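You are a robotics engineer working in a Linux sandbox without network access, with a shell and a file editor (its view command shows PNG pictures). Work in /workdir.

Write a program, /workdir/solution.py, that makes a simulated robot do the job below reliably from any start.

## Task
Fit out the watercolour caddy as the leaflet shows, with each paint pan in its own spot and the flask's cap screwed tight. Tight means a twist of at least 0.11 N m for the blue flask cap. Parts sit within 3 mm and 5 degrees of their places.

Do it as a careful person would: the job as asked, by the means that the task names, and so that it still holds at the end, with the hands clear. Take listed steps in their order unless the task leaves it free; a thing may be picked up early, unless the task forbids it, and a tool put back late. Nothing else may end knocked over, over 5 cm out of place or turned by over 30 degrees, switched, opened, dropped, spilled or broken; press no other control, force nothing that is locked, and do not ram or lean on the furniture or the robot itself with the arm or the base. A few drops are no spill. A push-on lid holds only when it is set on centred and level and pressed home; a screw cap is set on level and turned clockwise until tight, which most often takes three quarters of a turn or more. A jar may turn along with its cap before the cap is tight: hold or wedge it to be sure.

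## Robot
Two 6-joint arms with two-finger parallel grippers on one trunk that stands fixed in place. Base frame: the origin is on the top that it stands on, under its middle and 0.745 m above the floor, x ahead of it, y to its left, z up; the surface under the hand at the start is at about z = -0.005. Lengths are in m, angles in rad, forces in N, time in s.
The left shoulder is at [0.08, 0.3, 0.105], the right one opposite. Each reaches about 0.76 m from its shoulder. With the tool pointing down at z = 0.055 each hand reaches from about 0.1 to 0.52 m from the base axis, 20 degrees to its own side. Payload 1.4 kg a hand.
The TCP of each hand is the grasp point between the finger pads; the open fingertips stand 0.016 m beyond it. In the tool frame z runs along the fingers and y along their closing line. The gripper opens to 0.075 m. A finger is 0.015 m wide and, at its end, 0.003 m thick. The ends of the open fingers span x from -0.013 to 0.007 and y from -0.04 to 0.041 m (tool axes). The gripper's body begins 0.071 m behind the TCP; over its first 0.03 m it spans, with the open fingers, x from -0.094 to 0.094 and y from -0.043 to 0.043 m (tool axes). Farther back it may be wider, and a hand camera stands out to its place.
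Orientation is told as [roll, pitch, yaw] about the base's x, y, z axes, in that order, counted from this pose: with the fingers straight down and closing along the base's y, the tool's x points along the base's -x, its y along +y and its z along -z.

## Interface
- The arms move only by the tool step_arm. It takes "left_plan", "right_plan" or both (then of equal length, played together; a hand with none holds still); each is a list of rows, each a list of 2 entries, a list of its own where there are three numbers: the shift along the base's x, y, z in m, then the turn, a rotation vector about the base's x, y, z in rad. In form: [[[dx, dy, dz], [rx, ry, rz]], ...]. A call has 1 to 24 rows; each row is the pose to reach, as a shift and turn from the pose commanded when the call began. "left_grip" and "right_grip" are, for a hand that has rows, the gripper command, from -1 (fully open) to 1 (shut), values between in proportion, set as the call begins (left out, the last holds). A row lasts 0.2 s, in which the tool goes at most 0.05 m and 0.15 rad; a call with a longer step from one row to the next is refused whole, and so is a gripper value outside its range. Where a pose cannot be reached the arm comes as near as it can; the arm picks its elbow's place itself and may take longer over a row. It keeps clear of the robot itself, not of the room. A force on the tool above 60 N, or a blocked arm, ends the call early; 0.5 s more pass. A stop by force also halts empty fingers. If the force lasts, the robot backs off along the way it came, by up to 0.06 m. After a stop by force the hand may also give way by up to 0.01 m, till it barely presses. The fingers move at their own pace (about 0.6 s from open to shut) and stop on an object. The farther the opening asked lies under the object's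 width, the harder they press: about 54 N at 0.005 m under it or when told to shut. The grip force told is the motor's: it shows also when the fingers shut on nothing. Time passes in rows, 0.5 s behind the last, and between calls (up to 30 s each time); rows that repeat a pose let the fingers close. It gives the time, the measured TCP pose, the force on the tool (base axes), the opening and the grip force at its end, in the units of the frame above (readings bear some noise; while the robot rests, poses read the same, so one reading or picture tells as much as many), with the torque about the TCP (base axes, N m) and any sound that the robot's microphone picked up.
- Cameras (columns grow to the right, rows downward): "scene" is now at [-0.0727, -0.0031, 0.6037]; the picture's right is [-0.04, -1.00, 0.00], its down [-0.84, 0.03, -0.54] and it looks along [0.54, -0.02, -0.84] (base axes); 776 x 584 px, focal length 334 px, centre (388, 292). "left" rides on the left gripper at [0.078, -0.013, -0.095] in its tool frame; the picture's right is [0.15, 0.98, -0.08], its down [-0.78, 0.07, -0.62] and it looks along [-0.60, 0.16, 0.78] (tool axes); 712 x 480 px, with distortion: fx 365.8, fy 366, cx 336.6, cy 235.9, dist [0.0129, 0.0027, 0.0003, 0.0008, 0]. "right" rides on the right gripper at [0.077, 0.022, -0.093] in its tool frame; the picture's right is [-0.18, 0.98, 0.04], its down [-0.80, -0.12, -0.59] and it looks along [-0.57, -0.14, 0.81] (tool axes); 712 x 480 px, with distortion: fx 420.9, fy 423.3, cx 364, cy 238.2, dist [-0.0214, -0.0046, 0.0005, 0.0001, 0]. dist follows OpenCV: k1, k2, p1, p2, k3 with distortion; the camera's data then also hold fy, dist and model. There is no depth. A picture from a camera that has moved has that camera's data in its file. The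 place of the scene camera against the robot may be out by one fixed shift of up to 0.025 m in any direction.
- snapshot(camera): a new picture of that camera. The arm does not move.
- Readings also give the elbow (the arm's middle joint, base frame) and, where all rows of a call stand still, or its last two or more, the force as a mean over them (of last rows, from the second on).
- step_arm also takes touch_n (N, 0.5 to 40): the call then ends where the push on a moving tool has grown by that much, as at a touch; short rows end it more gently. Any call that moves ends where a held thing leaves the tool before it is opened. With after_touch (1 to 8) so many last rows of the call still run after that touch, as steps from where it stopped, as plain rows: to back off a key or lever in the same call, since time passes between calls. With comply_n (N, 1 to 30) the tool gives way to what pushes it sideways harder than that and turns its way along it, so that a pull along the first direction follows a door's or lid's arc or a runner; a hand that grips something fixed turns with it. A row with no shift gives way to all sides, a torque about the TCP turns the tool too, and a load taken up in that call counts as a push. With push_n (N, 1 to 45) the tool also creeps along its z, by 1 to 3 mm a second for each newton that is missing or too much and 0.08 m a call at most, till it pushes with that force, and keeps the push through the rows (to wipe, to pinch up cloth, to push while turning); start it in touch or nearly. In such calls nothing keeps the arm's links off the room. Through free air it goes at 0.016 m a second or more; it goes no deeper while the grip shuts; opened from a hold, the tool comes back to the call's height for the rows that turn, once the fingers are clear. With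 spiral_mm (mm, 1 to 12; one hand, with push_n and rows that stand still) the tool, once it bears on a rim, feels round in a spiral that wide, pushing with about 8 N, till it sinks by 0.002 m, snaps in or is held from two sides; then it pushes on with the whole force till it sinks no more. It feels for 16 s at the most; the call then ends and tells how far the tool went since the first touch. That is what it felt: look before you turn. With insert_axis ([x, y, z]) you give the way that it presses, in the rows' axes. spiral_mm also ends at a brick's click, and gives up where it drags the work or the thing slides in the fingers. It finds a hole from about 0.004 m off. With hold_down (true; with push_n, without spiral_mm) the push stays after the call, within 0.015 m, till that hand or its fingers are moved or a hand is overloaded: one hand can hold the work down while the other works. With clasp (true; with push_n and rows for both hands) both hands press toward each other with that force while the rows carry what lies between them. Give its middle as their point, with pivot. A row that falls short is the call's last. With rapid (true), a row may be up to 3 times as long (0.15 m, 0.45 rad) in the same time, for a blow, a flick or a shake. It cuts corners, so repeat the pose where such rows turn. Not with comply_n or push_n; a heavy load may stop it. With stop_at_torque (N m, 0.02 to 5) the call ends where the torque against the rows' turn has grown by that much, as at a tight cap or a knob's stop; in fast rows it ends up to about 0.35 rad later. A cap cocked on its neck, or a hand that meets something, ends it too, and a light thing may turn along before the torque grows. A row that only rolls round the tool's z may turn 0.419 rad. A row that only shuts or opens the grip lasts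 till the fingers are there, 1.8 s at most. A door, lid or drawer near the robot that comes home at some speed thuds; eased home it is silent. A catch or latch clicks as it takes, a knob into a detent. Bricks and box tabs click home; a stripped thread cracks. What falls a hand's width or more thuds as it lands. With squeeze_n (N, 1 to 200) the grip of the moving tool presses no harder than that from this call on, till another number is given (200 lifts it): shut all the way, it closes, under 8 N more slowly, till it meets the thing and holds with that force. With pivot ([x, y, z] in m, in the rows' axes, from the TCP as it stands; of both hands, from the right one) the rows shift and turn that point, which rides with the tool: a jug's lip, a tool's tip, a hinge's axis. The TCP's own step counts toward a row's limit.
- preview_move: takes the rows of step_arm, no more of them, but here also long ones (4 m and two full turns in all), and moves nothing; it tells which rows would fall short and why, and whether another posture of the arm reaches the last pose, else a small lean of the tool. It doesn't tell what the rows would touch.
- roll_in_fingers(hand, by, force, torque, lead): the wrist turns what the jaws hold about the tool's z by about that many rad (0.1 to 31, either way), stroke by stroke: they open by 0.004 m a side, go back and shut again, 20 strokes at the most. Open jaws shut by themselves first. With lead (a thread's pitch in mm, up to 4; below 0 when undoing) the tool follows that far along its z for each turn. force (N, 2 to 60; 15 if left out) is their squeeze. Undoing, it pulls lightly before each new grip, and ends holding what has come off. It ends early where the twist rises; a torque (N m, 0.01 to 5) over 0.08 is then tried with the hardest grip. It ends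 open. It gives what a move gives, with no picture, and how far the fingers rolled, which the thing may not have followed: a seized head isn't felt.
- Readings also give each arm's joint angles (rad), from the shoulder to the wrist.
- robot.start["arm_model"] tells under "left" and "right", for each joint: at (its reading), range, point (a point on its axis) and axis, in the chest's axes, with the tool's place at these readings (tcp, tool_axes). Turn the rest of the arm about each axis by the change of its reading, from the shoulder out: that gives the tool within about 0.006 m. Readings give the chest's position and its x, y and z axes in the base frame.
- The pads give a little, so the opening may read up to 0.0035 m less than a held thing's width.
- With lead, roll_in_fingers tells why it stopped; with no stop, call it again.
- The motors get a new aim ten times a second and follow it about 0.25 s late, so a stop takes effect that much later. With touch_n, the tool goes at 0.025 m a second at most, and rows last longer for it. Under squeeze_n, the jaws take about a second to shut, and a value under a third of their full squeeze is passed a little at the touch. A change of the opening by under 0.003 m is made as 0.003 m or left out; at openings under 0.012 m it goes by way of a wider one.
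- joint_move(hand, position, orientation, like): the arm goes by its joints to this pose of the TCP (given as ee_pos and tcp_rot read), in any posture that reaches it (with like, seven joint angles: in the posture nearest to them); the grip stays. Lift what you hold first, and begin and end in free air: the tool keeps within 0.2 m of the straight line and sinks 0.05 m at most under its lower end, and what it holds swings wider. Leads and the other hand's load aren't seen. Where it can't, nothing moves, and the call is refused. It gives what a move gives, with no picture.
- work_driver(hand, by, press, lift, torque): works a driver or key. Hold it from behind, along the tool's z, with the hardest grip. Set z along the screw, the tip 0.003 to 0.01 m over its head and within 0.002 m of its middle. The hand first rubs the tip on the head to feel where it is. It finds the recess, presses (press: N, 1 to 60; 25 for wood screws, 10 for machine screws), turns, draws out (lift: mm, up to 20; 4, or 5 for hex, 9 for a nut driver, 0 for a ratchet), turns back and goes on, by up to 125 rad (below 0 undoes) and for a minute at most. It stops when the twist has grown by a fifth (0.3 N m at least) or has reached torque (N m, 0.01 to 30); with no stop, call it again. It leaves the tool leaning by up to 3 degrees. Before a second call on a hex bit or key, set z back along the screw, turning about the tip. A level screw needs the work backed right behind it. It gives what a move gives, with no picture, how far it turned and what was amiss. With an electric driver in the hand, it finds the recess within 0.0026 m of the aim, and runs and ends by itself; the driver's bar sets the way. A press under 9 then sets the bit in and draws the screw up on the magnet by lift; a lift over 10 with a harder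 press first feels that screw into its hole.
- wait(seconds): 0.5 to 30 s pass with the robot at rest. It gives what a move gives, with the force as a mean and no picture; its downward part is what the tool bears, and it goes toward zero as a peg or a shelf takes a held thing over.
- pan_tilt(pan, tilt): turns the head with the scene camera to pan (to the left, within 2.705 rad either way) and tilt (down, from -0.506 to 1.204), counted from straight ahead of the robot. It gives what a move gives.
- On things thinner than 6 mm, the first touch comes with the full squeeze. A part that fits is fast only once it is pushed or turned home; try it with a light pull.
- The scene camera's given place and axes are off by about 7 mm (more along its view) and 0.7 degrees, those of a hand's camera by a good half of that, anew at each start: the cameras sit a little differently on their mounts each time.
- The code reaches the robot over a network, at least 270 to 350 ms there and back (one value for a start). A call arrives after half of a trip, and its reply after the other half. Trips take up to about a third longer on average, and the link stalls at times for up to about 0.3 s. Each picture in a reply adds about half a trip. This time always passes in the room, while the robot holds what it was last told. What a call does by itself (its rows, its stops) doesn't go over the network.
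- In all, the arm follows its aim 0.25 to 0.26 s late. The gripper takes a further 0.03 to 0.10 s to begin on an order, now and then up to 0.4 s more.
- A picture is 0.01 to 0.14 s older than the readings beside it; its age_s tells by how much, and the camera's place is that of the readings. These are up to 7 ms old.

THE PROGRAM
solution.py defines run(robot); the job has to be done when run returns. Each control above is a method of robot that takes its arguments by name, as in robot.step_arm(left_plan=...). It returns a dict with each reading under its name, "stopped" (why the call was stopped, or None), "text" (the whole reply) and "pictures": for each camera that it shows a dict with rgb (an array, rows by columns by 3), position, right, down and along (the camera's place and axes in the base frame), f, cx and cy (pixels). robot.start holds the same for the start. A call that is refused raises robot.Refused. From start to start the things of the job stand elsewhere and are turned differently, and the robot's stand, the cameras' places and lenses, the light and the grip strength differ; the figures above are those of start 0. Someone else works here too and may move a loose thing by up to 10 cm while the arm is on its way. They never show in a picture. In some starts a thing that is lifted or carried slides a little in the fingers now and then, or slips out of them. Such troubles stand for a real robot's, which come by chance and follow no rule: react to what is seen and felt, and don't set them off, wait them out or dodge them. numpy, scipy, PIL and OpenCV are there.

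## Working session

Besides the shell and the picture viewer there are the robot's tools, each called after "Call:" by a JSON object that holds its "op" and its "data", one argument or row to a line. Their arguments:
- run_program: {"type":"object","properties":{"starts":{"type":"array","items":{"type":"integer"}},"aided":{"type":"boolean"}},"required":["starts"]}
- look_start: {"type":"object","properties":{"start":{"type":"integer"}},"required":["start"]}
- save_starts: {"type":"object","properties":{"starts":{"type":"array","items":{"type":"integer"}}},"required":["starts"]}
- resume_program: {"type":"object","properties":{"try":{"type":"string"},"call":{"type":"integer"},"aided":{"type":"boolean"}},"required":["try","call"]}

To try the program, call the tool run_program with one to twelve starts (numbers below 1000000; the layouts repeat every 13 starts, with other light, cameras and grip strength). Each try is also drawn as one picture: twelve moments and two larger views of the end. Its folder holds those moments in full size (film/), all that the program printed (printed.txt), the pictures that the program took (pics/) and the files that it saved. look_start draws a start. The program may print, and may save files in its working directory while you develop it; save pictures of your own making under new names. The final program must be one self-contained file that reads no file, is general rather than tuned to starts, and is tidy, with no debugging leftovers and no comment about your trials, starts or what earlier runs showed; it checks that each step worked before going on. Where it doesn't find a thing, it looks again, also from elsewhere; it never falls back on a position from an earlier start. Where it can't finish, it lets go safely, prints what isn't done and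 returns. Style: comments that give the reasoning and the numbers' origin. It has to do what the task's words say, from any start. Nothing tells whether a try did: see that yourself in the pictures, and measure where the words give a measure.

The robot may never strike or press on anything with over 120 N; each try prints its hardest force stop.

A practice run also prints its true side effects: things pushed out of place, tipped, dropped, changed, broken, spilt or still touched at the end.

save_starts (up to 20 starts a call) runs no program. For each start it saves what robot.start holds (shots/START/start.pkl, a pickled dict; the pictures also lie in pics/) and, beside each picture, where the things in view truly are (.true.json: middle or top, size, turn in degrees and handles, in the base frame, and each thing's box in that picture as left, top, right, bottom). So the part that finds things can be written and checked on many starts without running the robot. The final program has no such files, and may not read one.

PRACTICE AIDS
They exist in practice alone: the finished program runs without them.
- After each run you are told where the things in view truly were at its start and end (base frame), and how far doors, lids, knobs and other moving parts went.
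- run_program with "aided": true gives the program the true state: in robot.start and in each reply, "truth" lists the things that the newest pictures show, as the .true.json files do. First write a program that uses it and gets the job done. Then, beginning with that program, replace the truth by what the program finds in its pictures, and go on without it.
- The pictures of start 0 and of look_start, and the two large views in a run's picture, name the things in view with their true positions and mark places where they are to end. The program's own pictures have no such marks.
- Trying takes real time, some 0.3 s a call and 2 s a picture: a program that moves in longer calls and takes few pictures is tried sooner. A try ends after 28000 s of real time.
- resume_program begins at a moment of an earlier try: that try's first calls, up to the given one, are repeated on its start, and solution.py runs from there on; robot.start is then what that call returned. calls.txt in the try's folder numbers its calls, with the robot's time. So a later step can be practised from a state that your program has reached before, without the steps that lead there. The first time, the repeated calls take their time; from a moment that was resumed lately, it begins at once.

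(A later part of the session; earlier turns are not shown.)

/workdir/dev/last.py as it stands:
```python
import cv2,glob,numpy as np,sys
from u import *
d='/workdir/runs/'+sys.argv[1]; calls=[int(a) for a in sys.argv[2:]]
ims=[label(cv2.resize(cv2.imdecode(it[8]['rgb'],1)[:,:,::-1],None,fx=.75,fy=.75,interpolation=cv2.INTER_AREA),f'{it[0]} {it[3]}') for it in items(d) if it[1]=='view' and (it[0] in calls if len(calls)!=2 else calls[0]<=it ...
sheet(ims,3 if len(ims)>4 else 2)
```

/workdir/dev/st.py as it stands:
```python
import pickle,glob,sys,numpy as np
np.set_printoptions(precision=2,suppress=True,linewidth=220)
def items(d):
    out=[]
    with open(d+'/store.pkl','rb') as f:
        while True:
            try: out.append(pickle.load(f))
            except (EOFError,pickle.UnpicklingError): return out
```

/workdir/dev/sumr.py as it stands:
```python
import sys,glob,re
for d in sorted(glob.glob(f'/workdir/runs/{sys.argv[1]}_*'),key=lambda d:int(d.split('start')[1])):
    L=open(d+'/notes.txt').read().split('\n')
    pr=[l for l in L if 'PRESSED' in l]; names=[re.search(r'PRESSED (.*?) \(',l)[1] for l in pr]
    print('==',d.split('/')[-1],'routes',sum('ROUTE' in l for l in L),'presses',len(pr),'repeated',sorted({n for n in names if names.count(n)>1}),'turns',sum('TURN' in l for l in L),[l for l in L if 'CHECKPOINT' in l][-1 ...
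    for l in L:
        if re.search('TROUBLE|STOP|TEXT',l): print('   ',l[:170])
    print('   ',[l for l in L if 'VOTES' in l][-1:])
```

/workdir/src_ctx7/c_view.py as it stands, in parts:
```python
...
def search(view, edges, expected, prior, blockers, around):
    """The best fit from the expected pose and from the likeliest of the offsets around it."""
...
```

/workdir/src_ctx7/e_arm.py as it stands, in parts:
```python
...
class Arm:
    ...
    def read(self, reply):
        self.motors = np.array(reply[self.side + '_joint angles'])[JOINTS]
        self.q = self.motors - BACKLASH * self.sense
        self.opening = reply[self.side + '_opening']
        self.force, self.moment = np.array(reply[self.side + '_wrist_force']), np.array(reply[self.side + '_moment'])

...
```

View /workdir/runs/030_start84/film.png

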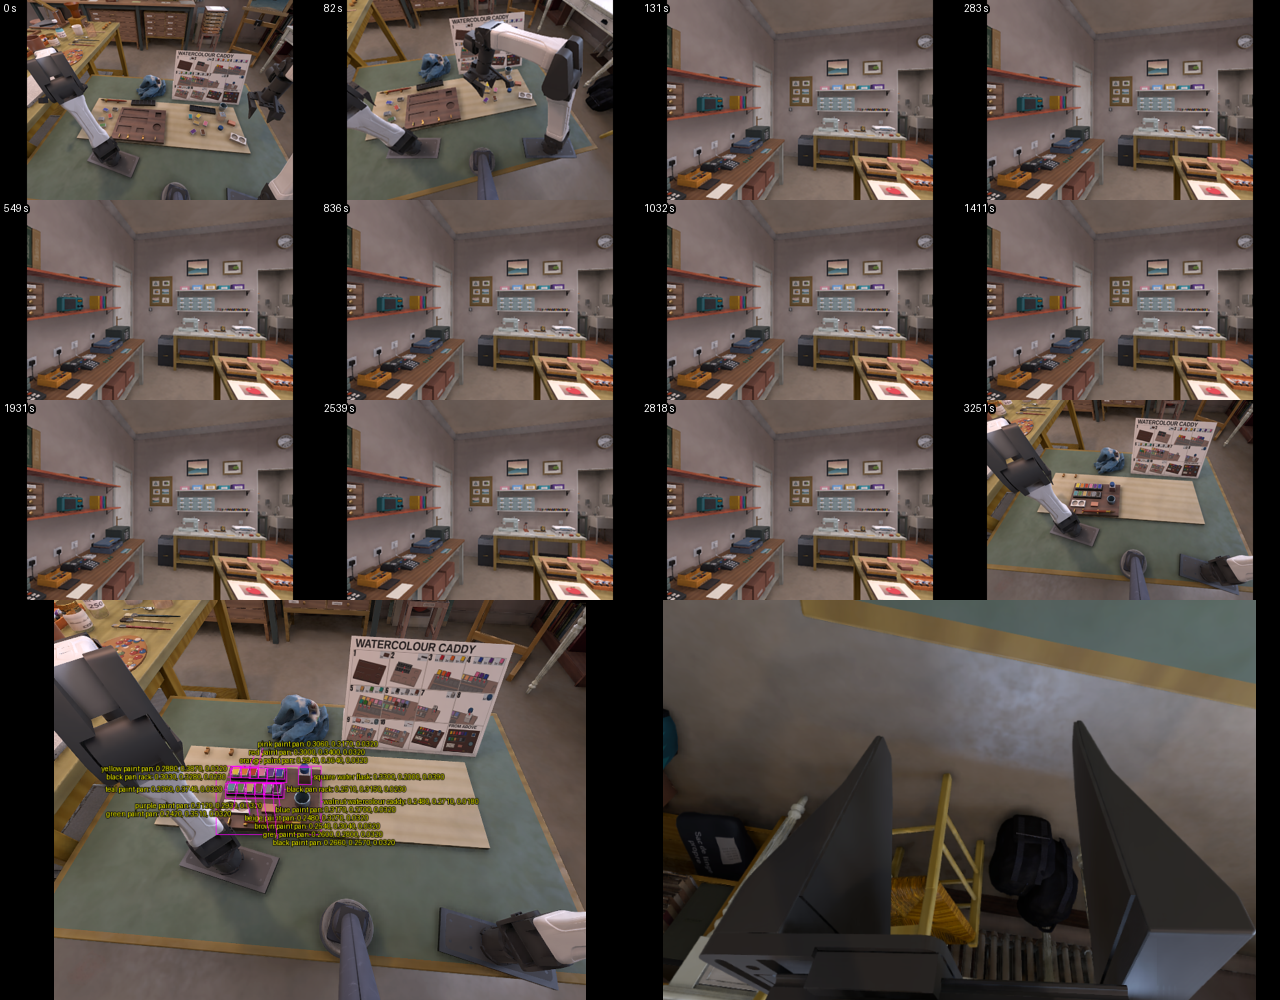

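```bash
cd /workdir && python3 dev/sumr.py 030 | head -20; grep "calib\|mount\|sight" runs/030_start84/notes.txt | cut -c1-420 | tail -24; grep "ROUTE" runs/030_start84/notes.txt | cut -d' ' -f1,3- | tr '\n' ';' | cut -c1-2500
```

```text
== 030_start84 routes 31 presses 24 repeated ['yellow pan'] turns 29 ['[1442] CHECKPOINT trouble cpu 593 t 3210']
    [228] TROUBLE the yellow pan did not go in
    [767] TROUBLE something lies where the cup was to be put down
    [773] TROUBLE something lies where the cup was to be put down
    [778] TROUBLE something lies where the cup was to be put down
    [784] TROUBLE something lies where the cup was to be put down
    [990] TROUBLE the brush did not go in
    [1028] TROUBLE the fingers did not get down beside the brush
    [1176] TROUBLE the brush does not sit in its place
    [1189] TROUBLE the fingers did not get down beside the brush
    [1442] TROUBLE the brush is not to be seen
    ['[1176] VOTES [-3.]']
[47] sight right 0.761 0.856 [-8. 17.  4. 26. 21. -9.]
[47] sight right 0.601 0.285 [ -2.   1.   2.  24.  14. -24.]
[47] sight right 0.927 0.469 [ -7.  15.   2.  34.  11. -26.]
[47] sight right 0.869 0.823 [-11.  15.   5.  27.  19. -11.]
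[47] sight right 0.826 0.878 [-10.  14.   1.  34.  27.  -9.]
[47] sight right 0.874 0.469 [ -6.  18.   5.  39.  10. -10.]
[47] sight right 0.769 0.591 [-10.  15.   6.  30.  24.  -6.]
[47] sight right 0.442 0.097 [ -3.  21. -61. -74.  23.  -6.]
[47] sight right 0.527 0.166 [-12.  11.  10. -65.  68. -68.]
[47] sight right 0.892 0.177 [ -4.  16.   1.  35.  14. -15.]
[47] calib [0.8 0.8 1.1 0.5 1.3 0.8 0.7] [array([  9.,  -3.,  -3.,   7.,   1., -12.,  32.,  29., -14.,  -0.,  28.,  24.,  86.,  30.,  -0.,  -0.,   0.,  -1.])]
[47] sight right 0.76 0.856 [ 2. -2. -1. -4.  1. -4.]
[47] sight right 0.901 0.232 [ 1.  2.  2. 12. -1. -3.]
[47] sight right 0.927 0.469 [ 2.  0.  1.  0. -6. -4.]
[47] sight right 0.869 0.823 [-2. -1. -0. -3. -0.  1.]
[47] sight right 0.826 0.878 [-0.  1.  0.  4.  2.  1.]
[47] sight right 0.874 0.469 [-2.  1. -1.  5.  1.  8.]
[47] sight right 0.77 0.591 [-3. -1.  0. -2.  6.  3.]
[47] sight right 0.96 0.027 [-0.  1.  0. -1.  1. -2.]
[47] sight right 0.903 0.162 [-7.  0.  2. -1. 13. 12.]
[47] sight right 0.886 0.177 [ 3.  2. -2.  2. -7. -4.]
[47] calib [0.9 0.9 0.8 1.2 0.5 1.3 0.7 1.8 0.9] [array([  9.,  -2.,  -3.,   5.,   2., -10.,  31.,  30., -14.,   0.,  25.,  21.,  79.,  39.,   0.,  -1.,   1.,  -2.])]
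[50] calib [0.9 1.7 0.9 0.7 0.5 1.5 0.7 0.9 0.5 0.7 0.9 0.9 0.8 1.2 0.5 1.3 0.7 1.8 0.9] [array([ 17.,  -5.,  -6.,   2., -11.,   4.,  51.,  29.,   1.,   0.,  15.,  11.,  78.,  18.,  -0.,  -1.,  -0.,  -2.]), array([  9.,  -3.,  -2.,   5.,   2.,  -8.,  29.,  30., -14.,   0.,  25.,  22.,  79.,  39.,   0.,  -1.,   1.,  -2.])]
[50] CHECKPOINT calib cpu 7 t 104
[121] far rack left True 0.399 0.764 (1, 0);[147] near rack right False 1.024 0.704 (1, 0);[161] near rack left True 0.419 0.857 (1, 0);[185] yellow pan left True 1.009 0.777 (1, 0);[246] yellow pan left True 0.536 0.784 (0, 0);[270] orange pan left True 0.343 0.788 (1, 0);[294] red pan left True 0.432 0.788 (1, 0);[318] pink pan left True 1.465 1.525 (1, 0.25);[342] purple pan left True 0.581 0.791 (1, 0);[368] blue pan left True 0.496 0.795 (1, 0);[391] teal pan left True 0.78 1.028 (0, 0);[413] green pan left True 2.013 0.797 (1, 0);[435] beige pan left True 0.975 0.794 (1, 0);[463] brown pan left True 1.61 0.791 (1, 0);[485] grey pan left True 0.34 0.789 (1, 0);[507] black pan left True 0.498 0.788 (1, 0);[528] flask right False 0.484 0.611 (0, 0);[545] flask left True 0.397 0.687 (0, 0);[570] cap right False 0.372 0.571 (0, 0);[587] cap left True 0.375 0.797 (0, 0);[674] eraser right False 0.423 0.6 (1, 0);[689] eraser left True 0.413 0.735 (1, 0);[713] dish right False 0.335 0.6 (1, 0);[731] dish left True 0.413 1.507 (1, 0);[754] cup right False 0.698 0.584 (0, 0);[955] cup left True 0.586 0.699 (0, 0);[978] brush left True 0.982 2.522 (3, 0.25);[1016] brush left True 1.954 3.912 (3, 0.25);[1124] brush right False 0.461 0.676 (3, 0);[1139] brush right True 2.906 3.544 (1, 0.5);[1179] brush right True 3.248 3.465 (1, 0.5);
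```

```bash
cd /workdir && awk -F'[][]' '$2>=754 && $2<=800' runs/030_start84/notes.txt | cut -c1-170 | head -48;  awk -F'[][]' '$2>=800 && $2<=975' runs/030_start84/notes.txt | grep -v "play\|grip" | cut -c1-170 | head -24
```

```text
[754] caddy 0.689 551 [ 1.3  0.4  0.2  7.3 -9.1  4.1]
[754] SEATED dish 0.988 1.0 off 0.891 [-0.2 -0.6  0.3  9.   2.   0.1] ('TRUE', array([ 0.8,  0.1, -0.1]), 0)
[754] CHECKPOINT dish cpu 73 t 1561
[754] ROUTE cup right False 0.698 0.584 (0, 0)
[755] play left 15 True [ 4.5  4.1 -4.7 -5.5  1.4  4. ] [ 2.1  1.7 -0.1  6.1 -1.7 -0.6] [0.4 0.3 0.2] w 74.6
[756] play right 22 True [ 7.3  1.7 -0.8 -2.3 -2.   5.4] [-0.1  3.7 -0.4  2.3 -1.   1.9] [0.9 0.6 0.1] w 74.6
[757] track cup 0.885 1.0 [ 2.7 -1.8 -1.2  2.9 -0.3 63. ] z -1.3
[757] COLOUR cup None
[758] play right 6 True [ 3.2 -5.7  0.6 -1.8  6.   5.7] [ 0.5  0.6  2.1 -4.6 -7.8 -2.5] [3.2 0.7 1. ] w 54.6
[759] play right 4 True [ 5.2 -0.7 -2.5  4.2  4.   5.7] [-0.7  1.6  0.8 -4.1  0.3 -0.5] [ 0.5 -0.3  0.1] w 54.6
[760] play right 4 True [ 1.2 -0.7 11.5 -8.   2.   3.7] [-0.7  0.1 -2.7 -2.5  2.4 -2.5] [ 0.7 -1.2 -0.4] w 54.6
[761] play right 7 False [-0.8 -0.7  3.5  0.1  6.  -3.3] [-0.7 -1.5 -0.8 -6.4  1.7  2.5] [-2.8 -0.4 -0.2] w 54.6
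[763] grip right w 39.8 [ 0.2  0.1 -0.4] [-0.05 -0.01  0.01]
[763] stray cup [ 1.5  0.  -0.7 -0.   4.2  0. ] gap 0.006 cost 0.74 dw -1.3
[765] play right 48 True [ -3.1   1.5  -2.    9.  -11.7  -3.4] [-1.5 -1.  -0.4 -2.1 14.2  0.3] [ 0.2  1.8 -0.1] w 39.6
[766] held cup 0.294 0.757 [  7.5   0.8   2.3   1.  -65.5   0.4]
[767] play right 8 False [ -2.6 -26.  -38.9  58.4  -3.1  -2.9] [ 0.4 -0.1 17.5  7.  -0.1  0.3] [-1.4  0.6  8.9] w 39.6
[767] TROUBLE something lies where the cup was to be put down
[767] CHECKPOINT trouble cpu 74 t 1596
[769] grip right w 39.6 [-0.6 -0.3 -0.6] [-0.02  0.01 -0.01]
[771] play right 39 True [-0.9  1.6  9.  -6.5  9.4  1.8] [ 0.4 -2.1 -3.2 -9.8 -2.9 -2.7] [2.3 1.2 0. ] w 39.6
[772] held cup 0.259 0.757 [ 8.3  0.4  2.6 13.2 18.9 -0.2]
[773] play right 8 False [ -0.6 -22.6 -29.4  49.4  -4.2  -3.9] [-1.3 -0.5 15.   4.8  0.7  3.3] [ 1.2 -1.1  7.1] w 39.6
[773] TROUBLE something lies where the cup was to be put down
[773] CHECKPOINT trouble cpu 74 t 1610
[775] grip right w 39.6 [-0.7 -0.1  0.8] [ 0.01 -0.02  0.03]
[776] play right 14 True [ 2.9  0.5 -2.3  4.4 -3.   5. ] [-1.5  0.6  0.5 -0.6  3.9 -2.1] [-0.9 -0.3 -0.4] w 39.6
[777] held cup 0.408 0.738 [  8.3  -0.1   3.5   6.9 164.4  -0. ]
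[778] play right 14 False [ -2.1 -20.8 -30.2  42.   -8.7  -3.4] [-0.6  0.4 15.  11.5  3.3  1.3] [-0.4 -1.4  5.4] w 39.6
[778] TROUBLE something lies where the cup was to be put down
[778] CHECKPOINT trouble cpu 75 t 1620
[780] grip right w 39.6 [0.4 0.8 0.7] [0.02 0.03 0.03]
[782] play right 35 True [-10.5   5.4  -6.9   7.6  -8.7 -10.2] [ 1.3 -1.  -0.2  0.6 10.6 -0.3] [-0.3 -0.6 -0.5] w 39.6
[783] held cup 0.424 0.738 [ -0.1  -0.2   0.1  -4.4 -13.5   0.7]
[784] play right 13 False [ -3.4 -17.7 -40.2  51.6  -0.4  -5.4] [ 1.9  0.7 14.4  5.4 -4.2  2. ] [-0.9  0.5  8. ] w 39.4
[784] TROUBLE something lies where the cup was to be put down
[784] CHECKPOINT trouble cpu 75 t 1635
[786] grip right w 39.4 [-0.4  0.5 -0.7] [ 0.01 -0.04  0.03]
[788] play right 39 True [-1.2 12.5 -5.8  3.   7.4 -0.3] [  1.3  -1.2  -3.8 -11.6   3.3  -0.9] [ 1.   0.3 -0.5] w 39.4
[789] held cup 0.487 0.766 [ -1.3   0.7   2.4  11.  -36.6  -0.4]
[790] play right 11 False [ -2.1  -8.1 -24.4  27.6  -0.1  -3.9] [ 1.  -0.2  9.3  2.8 -3.4  1.8] [ 1.2 -0.2  2.4] w 39.4
[792] grip right w 49.5 [-1.  -1.  -0.3] [-0.01 -0.03  0.02]
[793] play right 8 True [ 0.   0.7  1.9 -1.2  0.  -0. ] [-0.2 -0.1 -0.8 -0.9  1.1  0. ] [ 0.1 -0.2 -0.5] w 49.5
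[795] play right 34 True [ -2.8  12.2 -25.6  22.7   1.8  -0.6] [ 0.6 -1.3  1.7 -6.2  7.  -2.1] [0.9 0.3 0. ] w 75.0
[798] play right 33 True [ 0.5  4.6  1.6 -6.1 -3.6  1. ] [ 1.2 -0.7 -1.6  1.9 -3.  -0.6] [0.2 0.  0.2] w 75.0
[799] play left 25 True [ 1.2  8.5 -7.3  3.5 -1.3  4.8] [ 0.1 -1.4 -0.9  1.8  5.   3.1] [ 0.3 -0.6 -0.5] w 74.6
[809] guess cup 0.881 [0.894 0.89  0.859 0.838 0.798 0.755] free TAKEN [  59.  -296.1    0.3] 7
[879] guess cup 0.813 [0.885 0.795 0.759 0.721 0.66  0.637] free TAKEN [  57.9 -298.3    0.4] -13
[879] guess brush 0.567 [0.724 0.514 0.462 0.269 0.186 0.168] free  [158.8 212.5   6.1] -167
[879] guess brush 0.543 [0.604 0.582 0.442 0.427 0.349 0.304] free  [155.4 228.    6.1] -168
[879] guess brush 0.505 [0.564 0.552 0.295 0.273 0.254 0.204] free  [158.9 219.5   6.1] -167
[879] guess brush 0.567 [0.724 0.514 0.462 0.269 0.186 0.168] free  [158.8 212.5   6.1] -167
[879] guess brush 0.543 [0.604 0.582 0.442 0.427 0.349 0.304] free  [155.4 228.    6.1] -168
[879] guess brush 0.505 [0.564 0.552 0.295 0.273 0.254 0.204] free  [158.9 219.5   6.1] -167
[955] guess brush 0.877 [0.917 0.875 0.839 0.665 0.563 0.557] free TAKEN [154.5 206.8   6.2] -168
[955] guess brush 0.547 [0.624 0.553 0.464 0.421 0.331 0.298] free  [ 159.4 -455.1    6. ] 13
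[955] guess brush 0.537 [0.586 0.575 0.45  0.379 0.291 0.288] free  [ 159.4 -456.2    6. ] -167
[955] guess brush 0.527 [0.595 0.543 0.442 0.421 0.387 0.289] free  [ 159.3 -479.1    6. ] 13
[955] guess brush 0.526 [0.621 0.55  0.405 0.323 0.29  0.281] free  [ 152.5 -457.5    6. ] 14
[955] guess brush 0.524 [0.603 0.553 0.416 0.408 0.382 0.311] free  [ 159.5 -469.9    6. ] 13
[955] guess brush 0.514 [0.576 0.566 0.38  0.293 0.283 0.265] free  [ 152.5 -456.1    6.1] -166
[955] guess brush 0.513 [0.55  0.54  0.451 0.345 0.307 0.264] free  [ 158.9 -438.5    6. ] 14
[955] guess brush 0.512 [0.592 0.545 0.351 0.302 0.297 0.292] free  [ 152.5 -450.6    6.1] -166
[955] guess brush 0.511 [0.602 0.53  0.388 0.377 0.315 0.299] free  [ 159.7 -466.1    6. ] -166
[955] guess brush 0.506 [0.566 0.551 0.374 0.285 0.281 0.281] free  [ 152.5 -445.9    6. ] 14
[955] guess brush 0.505 [0.569 0.514 0.432 0.345 0.337 0.3  ] free  [ 159.1 -419.7    6. ] 13
[955] guess brush 0.502 [0.553 0.536 0.417 0.346 0.294 0.273] free  [ 158.8 -430.3    6.1] 14
[955] ROUTE cup left True 0.586 0.699 (0, 0)
[958] track cup 0.847 1.0 [ -2.3   3.1   1.9   7.6  -3.  -53.7] z 2.3
[958] COLOUR cup None
```

```bash
cd /workdir && awk -F'[][]' '$2>=978 && $2<=1200' runs/030_start84/notes.txt | grep -v "play.* \(1[5-9]\|[23][0-9]\) True\|CHECK" | cut -c1-170 | head -84
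```

```text
[978] caddy 0.719 227 [ 0.7  0.4 -0.3 -7.6  1.9  3.3]
[978] SEATED cup 0.949 1.0 off 0.828 [ 0.3 -0.1  0.6 -8.2  0.9  5.1] ('TRUE', array([-0.5,  0.7,  0.6]), 0)
[978] ROUTE brush left True 0.982 2.522 (3, 0.25)
[980] play left 42 True [ 6.1  1.8 -6.3 10.4  4.9  9.9] [ 0.5 -1.4  0.9  1.5  5.1  4. ] [ 0.5  0.1 -0.3] w 75.0
[981] track brush 0.749 0.878 [-1.9 -1.3  0.2  2.5  0.4  9.5] z 6.4
[981] COLOUR brush None
[982] play left 5 True [ 3.2 -1.  -1.7  6.8 -0.6  0.4] [-0.2 -1.6  0.7 -2.7  2.9 -2.9] [-0.5 -0.2  0.3] w 42.9
[983] play left 4 True [ 3.2 -1.  -1.7 -0.2  0.8  1.6] [ 1.1 -0.5  0.7  2.3 -2.4 -1.6] [-0.6  0.6 -0.3] w 23.1
[984] play left 4 True [ 1.2 -1.  -0.7  1.6 -0.6  1.5] [ 0.2 -0.5  0.5 -0.4 -0.7  0.1] [-0.1  0.6  0.1] w 23.1
[985] play left 6 False [ 1.2 -2.1 -1.2  2.4 -1.2  2.2] [ 0.4 -0.5  1.  -0.3 -2.   0.8] [-0.6 -0.6 -0.4] w 23.1
[987] grip left w 10.1 [-0.4 -0.5 -0.2] [0.   0.   0.01]
[987] stray brush [-0.8  0.   1.2 -0.  -0.1 -0. ] gap 0.006 cost 0.981 dw -1.1
[990] held brush 0.78 0.49 [-0.8  0.4 -0.1 -0.5 -2.4 -6. ]
[990] caddy 0.768 786 [-0.2  1.9  1.3  3.7  5.2  4.6]
[990] TROUBLE the brush did not go in
[992] grip left w 10.1 [-0.6 -0.6 -0.2] [ 0.03  0.05 -0.02]
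[994] held brush 0.665 0.483 [-0.2 -0.  -0.   0.1 -0.7 -0.8]
[995] play left 9 False [ -3.2  -0.7 -21.   24.5  -1.4   0.9] [ 1.4 -0.1  5.2  0.9  3.1  3.8] [-0.7 -0.7  4.2] w 10.1
[997] grip left w 19.1 [0.3 1.1 0.9] [ 0.02 -0.02 -0.01]
[998] play left 8 True [-2.   3.5  4.1 -2.2 -0.  -2. ] [ 0.   1.2 -2.3  4.3  3.4  0.1] [ 0.3  0.3 -0.8] w 19.1
[999] play left 12 True [-3.1  3.1 -1.2  0.2 -2.4  0.8] [ 0.6  0.1 -0.6  0.2  3.2  3.8] [ 0.5 -0.2  0. ] w 74.8
[1001] play left 10 True [ 2.2 -5.6 -3.8  6.1 -1.6 -0.2] [-1.3  0.1  2.9 -3.6 -0.5 -2.5] [ 0.2  0.7 -0.5] w 74.8
[1010] play left 14 True [ 0.7  5.  -6.8  6.  -1.5  2.2] [-0.1 -0.5  0.3  1.3  4.9  1.4] [1.  0.4 1.1] w 74.8
[1016] guess brush 0.954 [0.963 0.95  0.95  0.93  0.925 0.9  ] free TAKEN [  22.7 -241.1   -0.1] 44
[1016] guess brush 0.931 [0.937 0.93  0.926 0.912 0.756 0.668] free  [  21.5 -235.1    6.1] 45
[1016] guess brush 0.915 [0.949 0.942 0.856 0.673 0.572 0.436] free  [  16.4 -236.2    6. ] 45
[1016] guess brush 0.781 [0.943 0.739 0.66  0.611 0.449 0.397] free  [  26.7 -250.9    6. ] 44
[1016] guess brush 0.678 [0.732 0.673 0.629 0.524 0.375 0.356] free  [  30.2 -256.6    6.1] 44
[1016] guess brush 0.539 [0.541 0.539 0.535 0.476 0.39  0.337] free  [  19.8 -232.3    6.1] -135
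[1016] guess brush 0.519 [0.557 0.513 0.487 0.443 0.279 0.233] free  [  23.6 -245.8    6. ] -136
[1016] ROUTE brush left True 1.954 3.912 (3, 0.25)
[1020] track brush 0.815 0.872 [ 0.5  2.3  0.2 -1.2 -1.2 -1. ] z 0.1
[1020] COLOUR brush None
[1021] play left 5 True [ 2.7 -0.2 -3.9  1.3 -1.8  5.5] [-0.5 -1.7  1.1 -4.2  0.3  2.2] [-1.   0.3  0.4] w 46.9
[1022] play left 4 True [ 2.7 -0.2 -1.9  0.3 -1.5  3.5] [-0.6 -1.3  0.6 -2.9  0.4  0.3] [-0.5  0.7  0.2] w 22.9
[1023] play left 4 True [ 4.7 -0.2 -0.9  1.3  0.4 -0.5] [-1.2 -1.1  0.3  0.5 -0.3 -5.1] [-0.2  0.  -0.8] w 22.9
[1024] play left 6 False [ 0.7 -3.5 -6.5  6.1 -0.2 -0.8] [ 0.4 -0.8  2.8 -2.7 -2.7 -1.5] [-0.2  0.1  3.7] w 22.9
[1025] play left 4 False [  0.7 -10.   -7.1   9.2  -0.3  -1.2] [ 0.4 -0.8  5.2 -5.6 -5.4 -1.9] [ 1.4 -0.2  3.2] w 22.9
[1026] play left 5 False [  0.7 -12.7 -11.1  15.9  -0.6  -1.9] [ 0.4 -0.7  7.1 -5.6 -5.3 -2.6] [0.9 0.4 6.4] w 22.9
[1027] play left 5 False [  0.7 -13.5 -14.   21.6  -0.6  -0.5] [ 0.1 -0.6  8.  -4.5 -3.7 -1.3] [-0.6  0.2  5.6] w 22.9
[1028] play left 5 False [  2.7 -17.3 -17.   28.3   0.4  -0.5] [-0.6 -0.7  9.9 -3.8 -4.4 -3.1] [0.5 0.3 4.8] w 22.9
[1028] TROUBLE the fingers did not get down beside the brush
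[1030] grip left w 27.9 [-0.6  0.5 -0.8] [-0.02 -0.04  0.  ]
[1031] play left 10 True [ 0.   1.1 -0.6  2.   0.  -2. ] [-0.2  0.3 -0.3  2.2  1.4 -1.9] [ 0.4 -0.7 -0.1] w 27.9
[1032] play left 10 True [-1.1  3.4 -4.2  3.9  3.   0.8] [0.7 0.5 0.1 4.  0.4 2.8] [ 0.2 -0.2 -0.9] w 74.4
[1038] play left 11 True [ 3.8 -4.4  2.3 -5.2  2.1  0.1] [-0.  -1.2  0.9 -2.1 -7.2 -3.6] [ 1.  -0.2  1.1] w 74.4
[1047] guess brush 0.95 [0.959 0.957 0.935 0.924 0.92  0.912] free TAKEN [  22.1 -237.     0.2] 44
[1047] guess brush 0.93 [0.935 0.929 0.925 0.84  0.758 0.7  ] free  [  18.8 -231.6    6.2] 44
[1047] guess brush 0.672 [0.707 0.663 0.645 0.609 0.604 0.263] free  [  26.8 -242.1    6.1] 44
[1047] guess brush 0.641 [0.67  0.634 0.621 0.601 0.532 0.349] free  [  31.4 -255.8    6.1] 44
[1047] guess brush 0.634 [0.705 0.685 0.512 0.506 0.467 0.283] free  [  18.5 -228.4    6.2] -136
[1047] guess brush 0.595 [0.7   0.555 0.53  0.518 0.497 0.286] free  [  24.1 -237.8    6. ] -136
[1047] guess brush 0.521 [0.668 0.496 0.243 0.212 0.15  0.103] free  [  -6.8 -190.3   18.6] -135
[1047] guess brush 0.501 [0.603 0.469 0.432 0.429 0.406 0.256] free  [  29.9 -247.5    6.1] -136
[1048] play right 13 True [-2.6  4.5 -2.5 -3.1 -4.2 -3.1] [ 1.5  0.2 -0.6  3.7 -0.8  1.3] [-0.1  0.2  0.3] w 75.0
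[1050] play right 12 True [ 1.2 -2.5 -4.5 12.8  4.2  2.3] [-2.1  0.2  1.7 -2.1  6.8 -1.9] [ 0.4 -0.2 -0.2] w 75.0
[1052] play right 12 True [-3.8 -2.8  9.5 -3.3 -5.8  6.4] [-1.5 -0.5 -1.4  6.7  5.1 -8.7] [-1.3  0.2  0.6] w 75.0
[1054] play right 13 True [ 1.  -2.2  2.8  1.2  2.9 -5. ] [-0.7  0.   0.2 -3.5  1.9  5.2] [-2.8  0.7 -1.4] w 75.0
[1058] play right 14 True [-2.1 -5.5 10.4  0.3  1.7  3.8] [-2.6  0.3 -0.3 -0.5  5.6 -5.5] [-1.9 -0.1 -0.5] w 75.0
[1060] play right 14 True [ 0.3  0.9 -0.1  5.8  3.9 -0.9] [-1.1 -1.  -0.2 -5.9  4.6  1.1] [-0.8 -0.9 -0.5] w 75.0
[1062] play right 12 True [  2.4  11.3 -11.7   0.1   5.5  -3.4] [ 2.6  0.2 -1.2 -6.  -0.1  4.4] [ 1.1  0.1 -0.1] w 75.0
[1064] play right 11 True [ 4.5  4.1 -4.4 -4.   5.3  7. ] [ 2.4  0.7  0.1 -3.8 -5.6 -3.4] [-0.3 -0.2 -0.4] w 75.0
[1066] play right 12 True [-2.3 -2.4 -5.2 11.4 -2.3  1.9] [-1.4 -0.7  1.6  1.   4.1 -3.7] [ 0.5  0.1 -0.4] w 75.0
[1074] play right 13 True [ 1.9 -0.3  4.2 -3.8 -2.2  5.1] [ 0.5  1.1 -0.9  2.8  0.2 -3. ] [ 0.5 -0.7  0. ] w 75.0
[1080] play right 11 True [-3.4  3.6 -3.1  6.4 -7.5 -5.1] [ 0.1  0.7  0.1  9.  -1.8  1.5] [-0.1  0.1 -0.1] w 75.0
[1084] play right 10 True [-0.1  0.9 -0.6 -0.6 -0.7  1.7] [ 0.3  0.2 -0.2  0.6  0.2 -1.8] [-1.2  0.  -0.3] w 75.0
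[1087] play left 11 True [ 0.6  2.7 -2.3  6.9 -0.2  1.2] [-0.7 -0.8  0.2 -4.5  5.5  0.5] [-0.3 -0.4 -0.7] w 74.4
[1089] play left 10 True [-0.6  7.4 -3.5 -1.  -0.   2.3] [ 1.   0.6 -0.1 -1.7  1.8  2.8] [-1.  -0.2 -0.3] w 74.4
[1097] play left 14 True [-1.1 -3.3  0.3  3.  -3.5  0.8] [-0.8  0.4  1.1 -2.6  2.4  1.8] [-0.7  0.5 -0.6] w 74.4
[1099] play left 11 True [-0.3 -0.3  6.3 -3.9  2.3 -8.2] [ 0.1  0.5 -1.5  2.  -1.3 -7.5] [1.1 0.6 0.6] w 74.4
[1101] play left 12 True [ -0.1  11.6 -18.6  10.5  -5.8   1.1] [ 0.3 -1.7  0.2 -1.3  6.8  1. ] [ 1.1 -0.1  0.5] w 74.4
[1103] play left 14 True [ 2.1 -5.1  2.8 -1.4 -1.2 -1.5] [-0.7 -0.8  1.2 -3.  -1.9 -3.6] [-0.3  0.5  0. ] w 74.4
[1105] play left 12 True [ -0.5   9.9 -10.9   2.6   4.6  -4.5] [ 1.9 -0.6 -1.3  4.2 -2.6 -3.8] [-0.3 -0.2 -1.3] w 74.4
[1112] play left 12 True [ 1.6  5.1 -6.2 -3.   3.4 -2.2] [ 2.2  0.6 -0.2  4.3 -3.1 -3.5] [0.8 0.4 0.6] w 74.4
[1118] play left 12 True [ 0.2 -6.8  8.1  3.2  5.8 -2. ] [-2.4 -1.9 -0.7 -1.   7.6 -2. ] [-0.2 -0.3  1.1] w 74.4
[1124] guess brush 0.947 [0.961 0.944 0.936 0.924 0.908 0.617] free TAKEN [  21.2 -237.9    0.5] 44
[1124] guess brush 0.921 [0.937 0.937 0.89  0.867 0.846 0.637] free  [  20.3 -230.3    6.1] 44
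[1124] guess brush 0.864 [0.88  0.875 0.837 0.784 0.774 0.702] free  [  26.4 -238.8    6.1] 44
[1124] guess brush 0.671 [0.923 0.676 0.415 0.322 0.283 0.277] free  [  26.2 -228.9    6.1] 44
[1124] guess brush 0.663 [0.692 0.667 0.631 0.613 0.546 0.539] free  [  33.4 -250.3    6.1] 44
[1124] guess brush 0.656 [0.732 0.679 0.557 0.543 0.532 0.476] free  [  25.1 -236.6    6.1] -136
[1124] guess brush 0.654 [0.718 0.623 0.622 0.612 0.604 0.603] free  [  29.7 -244.3    6.1] 44
[1124] guess brush 0.601 [0.772 0.624 0.407 0.379 0.351 0.277] free  [  29.3 -234.     6.1] 44
[1124] guess brush 0.58 [0.678 0.539 0.522 0.52  0.519 0.464] free  [  20.8 -229.4    6.2] -136
```

```bash
cd /workdir/dev && cat > t41.py <<'E'
from u import *
d='/workdir/runs/'+sys.argv[1]; last=None
for it in items(d):
    if it[1]=='view' and it[7]:
        c=[t for t in it[7] if 'caddy' in t['name']]
        if c:
            p=np.r_[np.array(c[0]['centre'][:2])*1e3,c[0]['yaw']]
            if last is None or np.abs(p-last).max()>1.5: print(it[0],it[3],p); last=p
E
python3 t41.py 030_start84 | head -30; awk -F'[][]' '$2>=185 && $2<=270' ../runs/030_start84/notes.txt | grep "STAGE\|held\|FELT\|PRESSED\|stray\|track\|caddy" | cut -c1-150 | sed 's/STAGE yellow pan left//' | head -50; python3 last.py 030_start84 766 789 990 994 1020 194 203 1147 1149
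```

```text
54 survey [259. 251. -77.]
1149 insert brush [248. 271. -76.]
[185] caddy 0.862 357 [ 0.7  0.   0.3 -0.8  0.3 -0.4]
[188] track yellow pan 0.843 1.0 [ 0.7  5.3  0.3 -7.9  2.8 19.6] z 0.1
[188] track beige pan 0.819 0.976 [ 1.5  3.4  0.9  2.5  2.  -6.3] z 1.1
[188] track teal pan 0.832 0.807 [-0.5  2.1  0.3 -4.7 -1.6 11.7] z 0.7
[197] stray yellow pan [-0.2 -0.  -5.9  0.   4.1 -0. ] gap 0.006 cost 0.974 dw -0.9
[200] held yellow pan 0.993 0.566 [ 3.   0.2 -1.6  0.8  0.4 -2.7]
[200] caddy 0.859 438 [-0.6  1.9 -0.  10.7 -7.   2.4]
[204] held yellow pan 0.992 0.566 [ 0.5 -0.  -0.7  0.8  1.3 -0.7]
[204] caddy 0.86 464 [-1.6 -0.1  0.3  9.9 -0.  -1.1]
[204]  (1, 0) (1, 1) look [-6.5 -4.7 13.4] ('TRUE', array([-6.8, -5. , 13.6]), 10) [-0.9 -0.5 -0.1]
[205]  (1, 0) (1, 1) touch [-5.9 -4.6  2.9]  [0.4 0.1 2.8]
[205] FELT -0.201
[206]  (1, 0) (1, 1) drag [1.4 1.6 3.3]  [ 0.1 -0.4  1. ]
[207]  (1, 0) (1, 1) press [-0.4 -0.3  4.3]  [0.5 0.5 5.7]
[207] PRESSED yellow pan (1, 1) [ 0.4  0.3  4.3  3.3 -1.1  3.3] [0.5 0.5 5.7]
[210] held yellow pan 0.991 0.566 [ 0.2 -0.1 -0.3  0.1  3.7  0.4]
[210] caddy 0.731 268 [ 1.5 -0.2  0.5  7.7  4.5  5.9]
[210]  (1, 0) (-1, -1) look [ 3.7  4.3 13.5] ('TRUE', array([ 3.4,  4. , 13.6]), 11) [-0.5  0.  -0.9]
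[213]  (1, 0) (-1, -1) touch [4.7 4.9 3.2]  [ 0.3 -0.1  3.1]
[213] FELT -0.036
[214]  (1, 0) (-1, -1) drag [-0.1 -4.2  4.7]  [ 0.5  1.1 -1. ]
[215]  (1, 0) (-1, -1) press [4.7 0.5 4.7]  [ 0.  -0.7  7.7]
[215] PRESSED yellow pan (-1, -1) [-4.9 -0.6  5.2 -6.5 30.4  5.8] [ 0.  -0.7  7.7]
[218] held yellow pan 0.859 0.566 [ 0.  -0.  -0.   1.6  0.7 -1.1]
[218] caddy 0.825 434 [-1.1  0.3 -0.1 12.4  1.9 -5.2]
[218]  (1, 0) (-1, 1) look [ 4.8 -4.4 11.8] ('TRUE', array([ 4.6, -4.5, 12.6]), 10) [ 0.  -0.2 -0.3]
[219]  (1, 0) (-1, 1) touch [ 5.4 -4.6  2.9]  [-0.5  0.8  4.8]
[219] FELT -0.245
[220]  (1, 0) (-1, 1) drag [1.  2.4 3.9]  [ 0.3  0.1 -0.2]
[221]  (1, 0) (-1, 1) press [3.5 0.7 4.4]  [-0.7 -0.4  4.9]
[221] PRESSED yellow pan (-1, 1) [-3.8 -0.9  4.9 -8.2 28.8  4.4] [-0.7 -0.4  4.9]
[224] held yellow pan 0.992 0.566 [ 0.   0.  -0.1 -0.9 -1.7  1.5]
[224] caddy 0.762 304 [ 1.4 -0.5 -0.2  7.3 -6.8  0.9]
[224]  (1, 0) (1, -1) look [-6.4  5.1 13.7] ('TRUE', array([-6.8,  4.3, 13.6]), 11) [ 1.1 -0.5  0.1]
[225]  (1, 0) (1, -1) touch [-4.7  4.8  3.4]  [-0.8 -1.   2.2]
[225] FELT 0.201
[226]  (1, 0) (1, -1) drag [-0.9 -1.8  3.2]  [0.1 0.3 0. ]
[227]  (1, 0) (1, -1) press [-1.9  0.5  5.3]  [-0.8 -1.   6.2]
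[227] PRESSED yellow pan (1, -1) [ 1.8 -0.6  5.5 -4.7 -5.7  6.2] [-0.8 -1.   6.2]
[232] held yellow pan 0.93 0.566 [-0.3 -0.1  0.6 -1.7  0.7  1.5]
[248] track yellow pan 0.902 1.0 [-1.5 -1.5  0.4 -3.9 -8.  -8. ] z 1.3
[248] track purple pan 0.805 1.0 [ 3.8  0.4  0.6 -2.2 -3.6 23.2] z 0.5
[255] stray yellow pan [-0.3 -0.  -1.2  0.   1.3  0. ] gap 0.006 cost 0.499 dw -0.7
[257] held yellow pan 0.923 0.482 [  0.6  -0.2  -0.8  -1.2 -12.2  -4.6]
[257] caddy 0.9 412 [-1.   0.5  0.1 12.3  8.4  0.4]
[260] held yellow pan 0.895 0.482 [ 0.5  0.1 -0.7 -1.2  5.6 -1.6]
[260] caddy 0.9 465 [ 0.1 -0.5  0.2 11.6  9.3 -0.7]
[260]  (0, 0) (1, 1) look [-5.9 -5.3 12.9] ('TRUE', array([-7.1, -5.9, 14.6]), 11) [-1.2  0.2 -1.1]
[261]  (0, 0) (1, 1) touch [-5.5 -5.   2. ]  [-0.7  0.8  2.6]
[262]  (0, 0) (1, 1) touch [-5.  -4.9  1.9]  [0.3 0.3 4.5]
```

View /workdir/v/a.jpg

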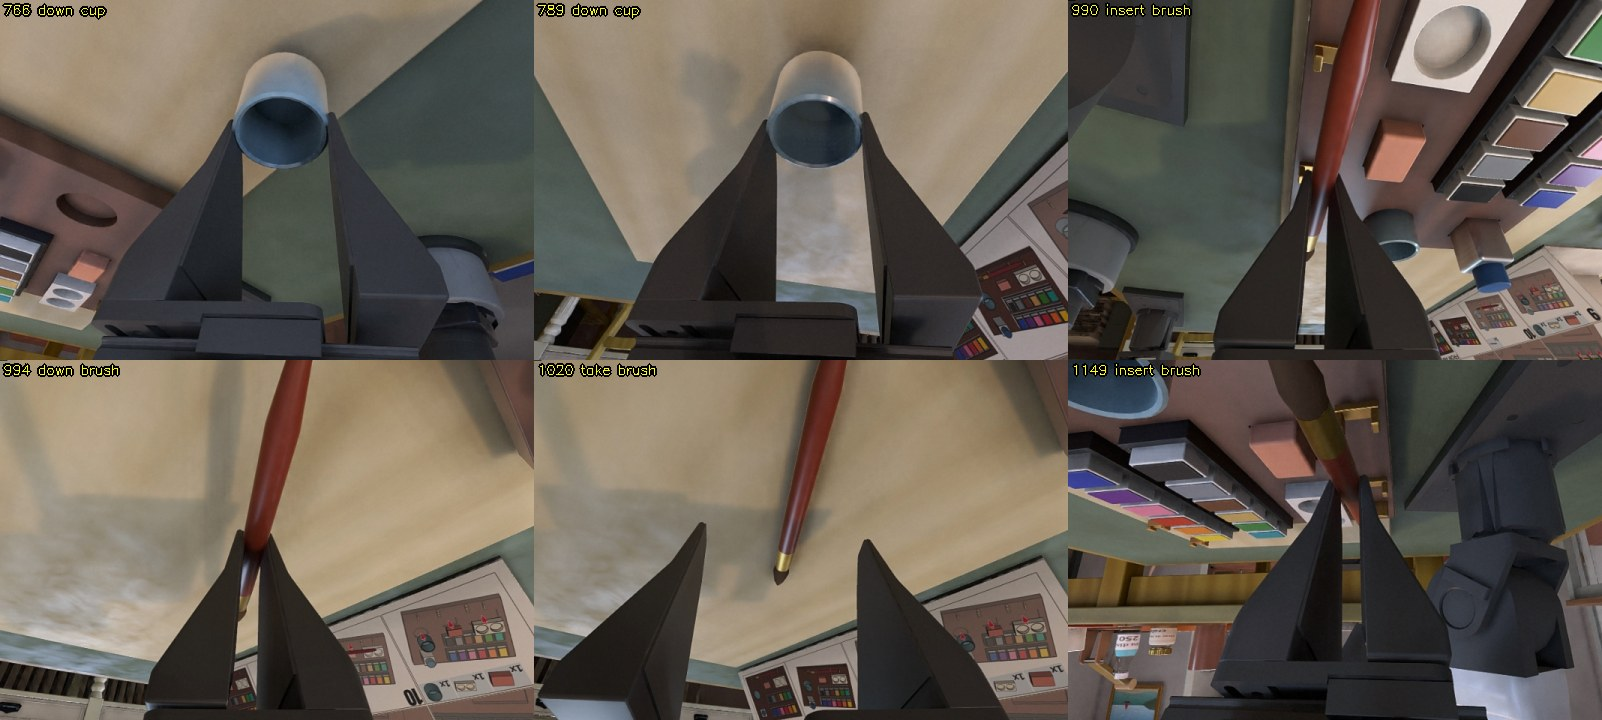

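```bash
cd /workdir && awk -F'[][]' '$2>=186 && $2<=197' runs/030_start84/notes.txt | grep "play\|grip" | cut -c1-150; python3 - <<'E'
import glob,re,numpy as np
rows=[];slides=[]
for d in sorted(glob.glob('/workdir/runs/0[23]*_start*')):
    if d[14:17]<'025': continue
    try: L=open(d+'/notes.txt').read().split('\n')
    except: continue
    for i,l in enumerate(L):
        if '] stray' in l:
            v=np.array(re.search(r'\[([^\]]*)\] gap',l)[1].split(),float); n=0; j=i-2
            while 'play' in L[j] and 'False' in L[j]: n+=1; j-=1
            rows.append((v[2],v[0],n,float(re.search(r'cost (\S+)',l)[1])))
        if '] held' in l:
            m=re.search(r'held (.*?) ([\d.]+) ([\d.]+) \[([^\]]*)\]',l); v=np.array(m[4].split(),float)
            if float(m[2])<.5 or np.abs(v[:3]).max()>3.5 or abs(v[4])>70: print(d[-11:],l[:110])
R=np.array(rows); print(len(R),np.percentile(R[:,0],[0,1,5,50,95,99,100]),np.percentile(R[:,1],[0,1,5,50,95,99,100]),np.bincount(R[:,2].astype(int)))
print(R[np.abs(R[:,0])>2])
E
```

```text
[187] play left 29 True [ -1.6  15.2 -16.8   9.8  -7.   -0.8] [ 0.3 -0.8 -2.3 -0.1 10.7  0.8] [ 0.6 -0.6  0.7] w 74.8
[189] play left 5 True [  5.2  12.4 -14.   12.8   4.1   2.5] [-1.5 -1.1 -2.2 10.2  5.8 -2.8] [ 2.5 -1.7  0.1] w 41.8
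[190] play left 4 True [ 0.2  1.4  0.1 -1.3  0.7 -3.3] [ 0.  -0.1 -0.7  0.6 -0.3 -3.5] [1.3 0.2 0.6] w 41.8
[191] play left 5 False [ 0.2 -0.1  5.1 -2.3  2.7 -0.5] [-0.4  0.8 -1.4  3.7  0.3 -0.7] [ 0.2  0.2 -0.1] w 41.8
[192] play left 4 False [ 0.2  0.4  8.3 -1.7  0.7 -0.5] [-1.4  1.1 -2.3  4.9  4.8 -0.7] [-0.4 -1.  -0.8] w 41.8
[193] play left 4 False [  0.2   0.9 -13.4   9.7   0.7  -0.5] [ 0.8 -0.6  3.  -1.3 -2.6 -0.7] [ 0.7 -1.2 -0.3] w 41.8
[194] play left 5 False [  2.2   0.2 -14.4  11.3   0.7  -0.5] [ 0.1 -1.3  3.6 -1.4 -2.7 -2.7] [0.8 0.1 0.6] w 41.8
[195] play left 5 False [ 2.2  1.2  7.7 -3.   2.7 -0.5] [-1.5  0.5 -2.6  5.7  2.7 -2.8] [ 0.1 -1.  -0.6] w 41.8
[197] grip left w 29.0 [ 0.   0.7 -0.6] [-0.05  0.03  0.02]
025_start71 [150] held rack 0.897 0.829 [-4.2 -0.2  0.5 -3.7 -7.3  0. ]
025_start71 [187] held yellow pan 0.986 0.654 [ 4.4 -0.  -0.4  0.  -9.4 -0.2]
026_start72 [219] held yellow pan 0.492 0.578 [  0.3  -0.1  -1.4   2.  -33.4  -2.4]
026_start73 [767] held cup 0.614 0.692 [-4.2 -0.   0.9 -6.  29.7 -0.1]
026_start75 [427] held beige pan 0.796 0.667 [ -0.6  -0.   -3.6  -2.2 -14.1  -3.7]
026_start76 [184] held yellow pan 0.947 0.651 [-0.8 -0.  -0.9 -0.3 71.1 -0.5]
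026_start76 [368] held teal pan 0.782 0.675 [ 3.8 -0.1 -2.5  4.2  5.2 -6.4]
026_start77 [492] held grey pan 0.941 0.675 [ 3.8 -0.1 -0.2  1.5 10.7 -3.1]
029_start74 [544] held flask 0.437 0.714 [-0.6  0.   0.4  6.2  4.3 -1.6]
029_start78 [296] held yellow pan 0.964 0.628 [ -1.8  -0.1   0.2  -2.7 107.9   0.4]
029_start79 [1047] held beige pan 0.848 0.663 [  2.9  -0.   -1.6   1.2 -77.7  -4.4]
029_start79 [1276] held eraser 0.78 0.667 [  2.1   0.1   0.8  -2.4 -72.4   4.9]
029_start79 [1280] held eraser 0.836 0.667 [ -2.5   0.2   0.4   4.5 105.8  -3.5]
029_start79 [1319] held dish 0.947 0.82 [ -3.7  -0.1  -1.   -7.2 -14.5   3.9]
029_start80 [157] held rack 0.9 0.756 [ 4.6  0.3 -1.3  7.   0.2 -0.2]
029_start80 [776] held flask 0.608 0.714 [ 1.3  0.1 -4.1  6.6  5.4 -0.6]
029_start81 [710] held cup 0.845 0.673 [-5.1 -0.   0.1 -4.9 10.8 -0.4]
029_start82 [407] held green pan 0.637 0.795 [ 8.6 -0.2  1.2 -0.9 58.9 -1.5]
030_start84 [766] held cup 0.294 0.757 [  7.5   0.8   2.3   1.  -65.5   0.4]
030_start84 [772] held cup 0.259 0.757 [ 8.3  0.4  2.6 13.2 18.9 -0.2]
030_start84 [777] held cup 0.408 0.738 [  8.3  -0.1   3.5   6.9 164.4  -0. ]
030_start84 [783] held cup 0.424 0.738 [ -0.1  -0.2   0.1  -4.4 -13.5   0.7]
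030_start84 [789] held cup 0.487 0.766 [ -1.3   0.7   2.4  11.  -36.6  -0.4]
378 [-5.9   -2.623 -1.3    0.2    1.3    1.9    3.   ] [-3.3   -2.869 -1.8   -0.2    1.5    2.223  2.6  ] [  0 277  77  23   0   1]
[[-2.9   -0.5    2.     1.459]
 [-4.1    0.2    2.     0.828]
 [ 3.     1.5    1.     1.736]
 [ 2.6   -1.3    2.     0.597]
 [-2.6    0.     3.     3.147]
 [-2.2   -1.     3.     0.544]
 [ 2.3    0.4    3.     1.308]
 [-5.9   -0.2    5.     0.974]
 [-2.7   -0.5    1.     0.806]]
```

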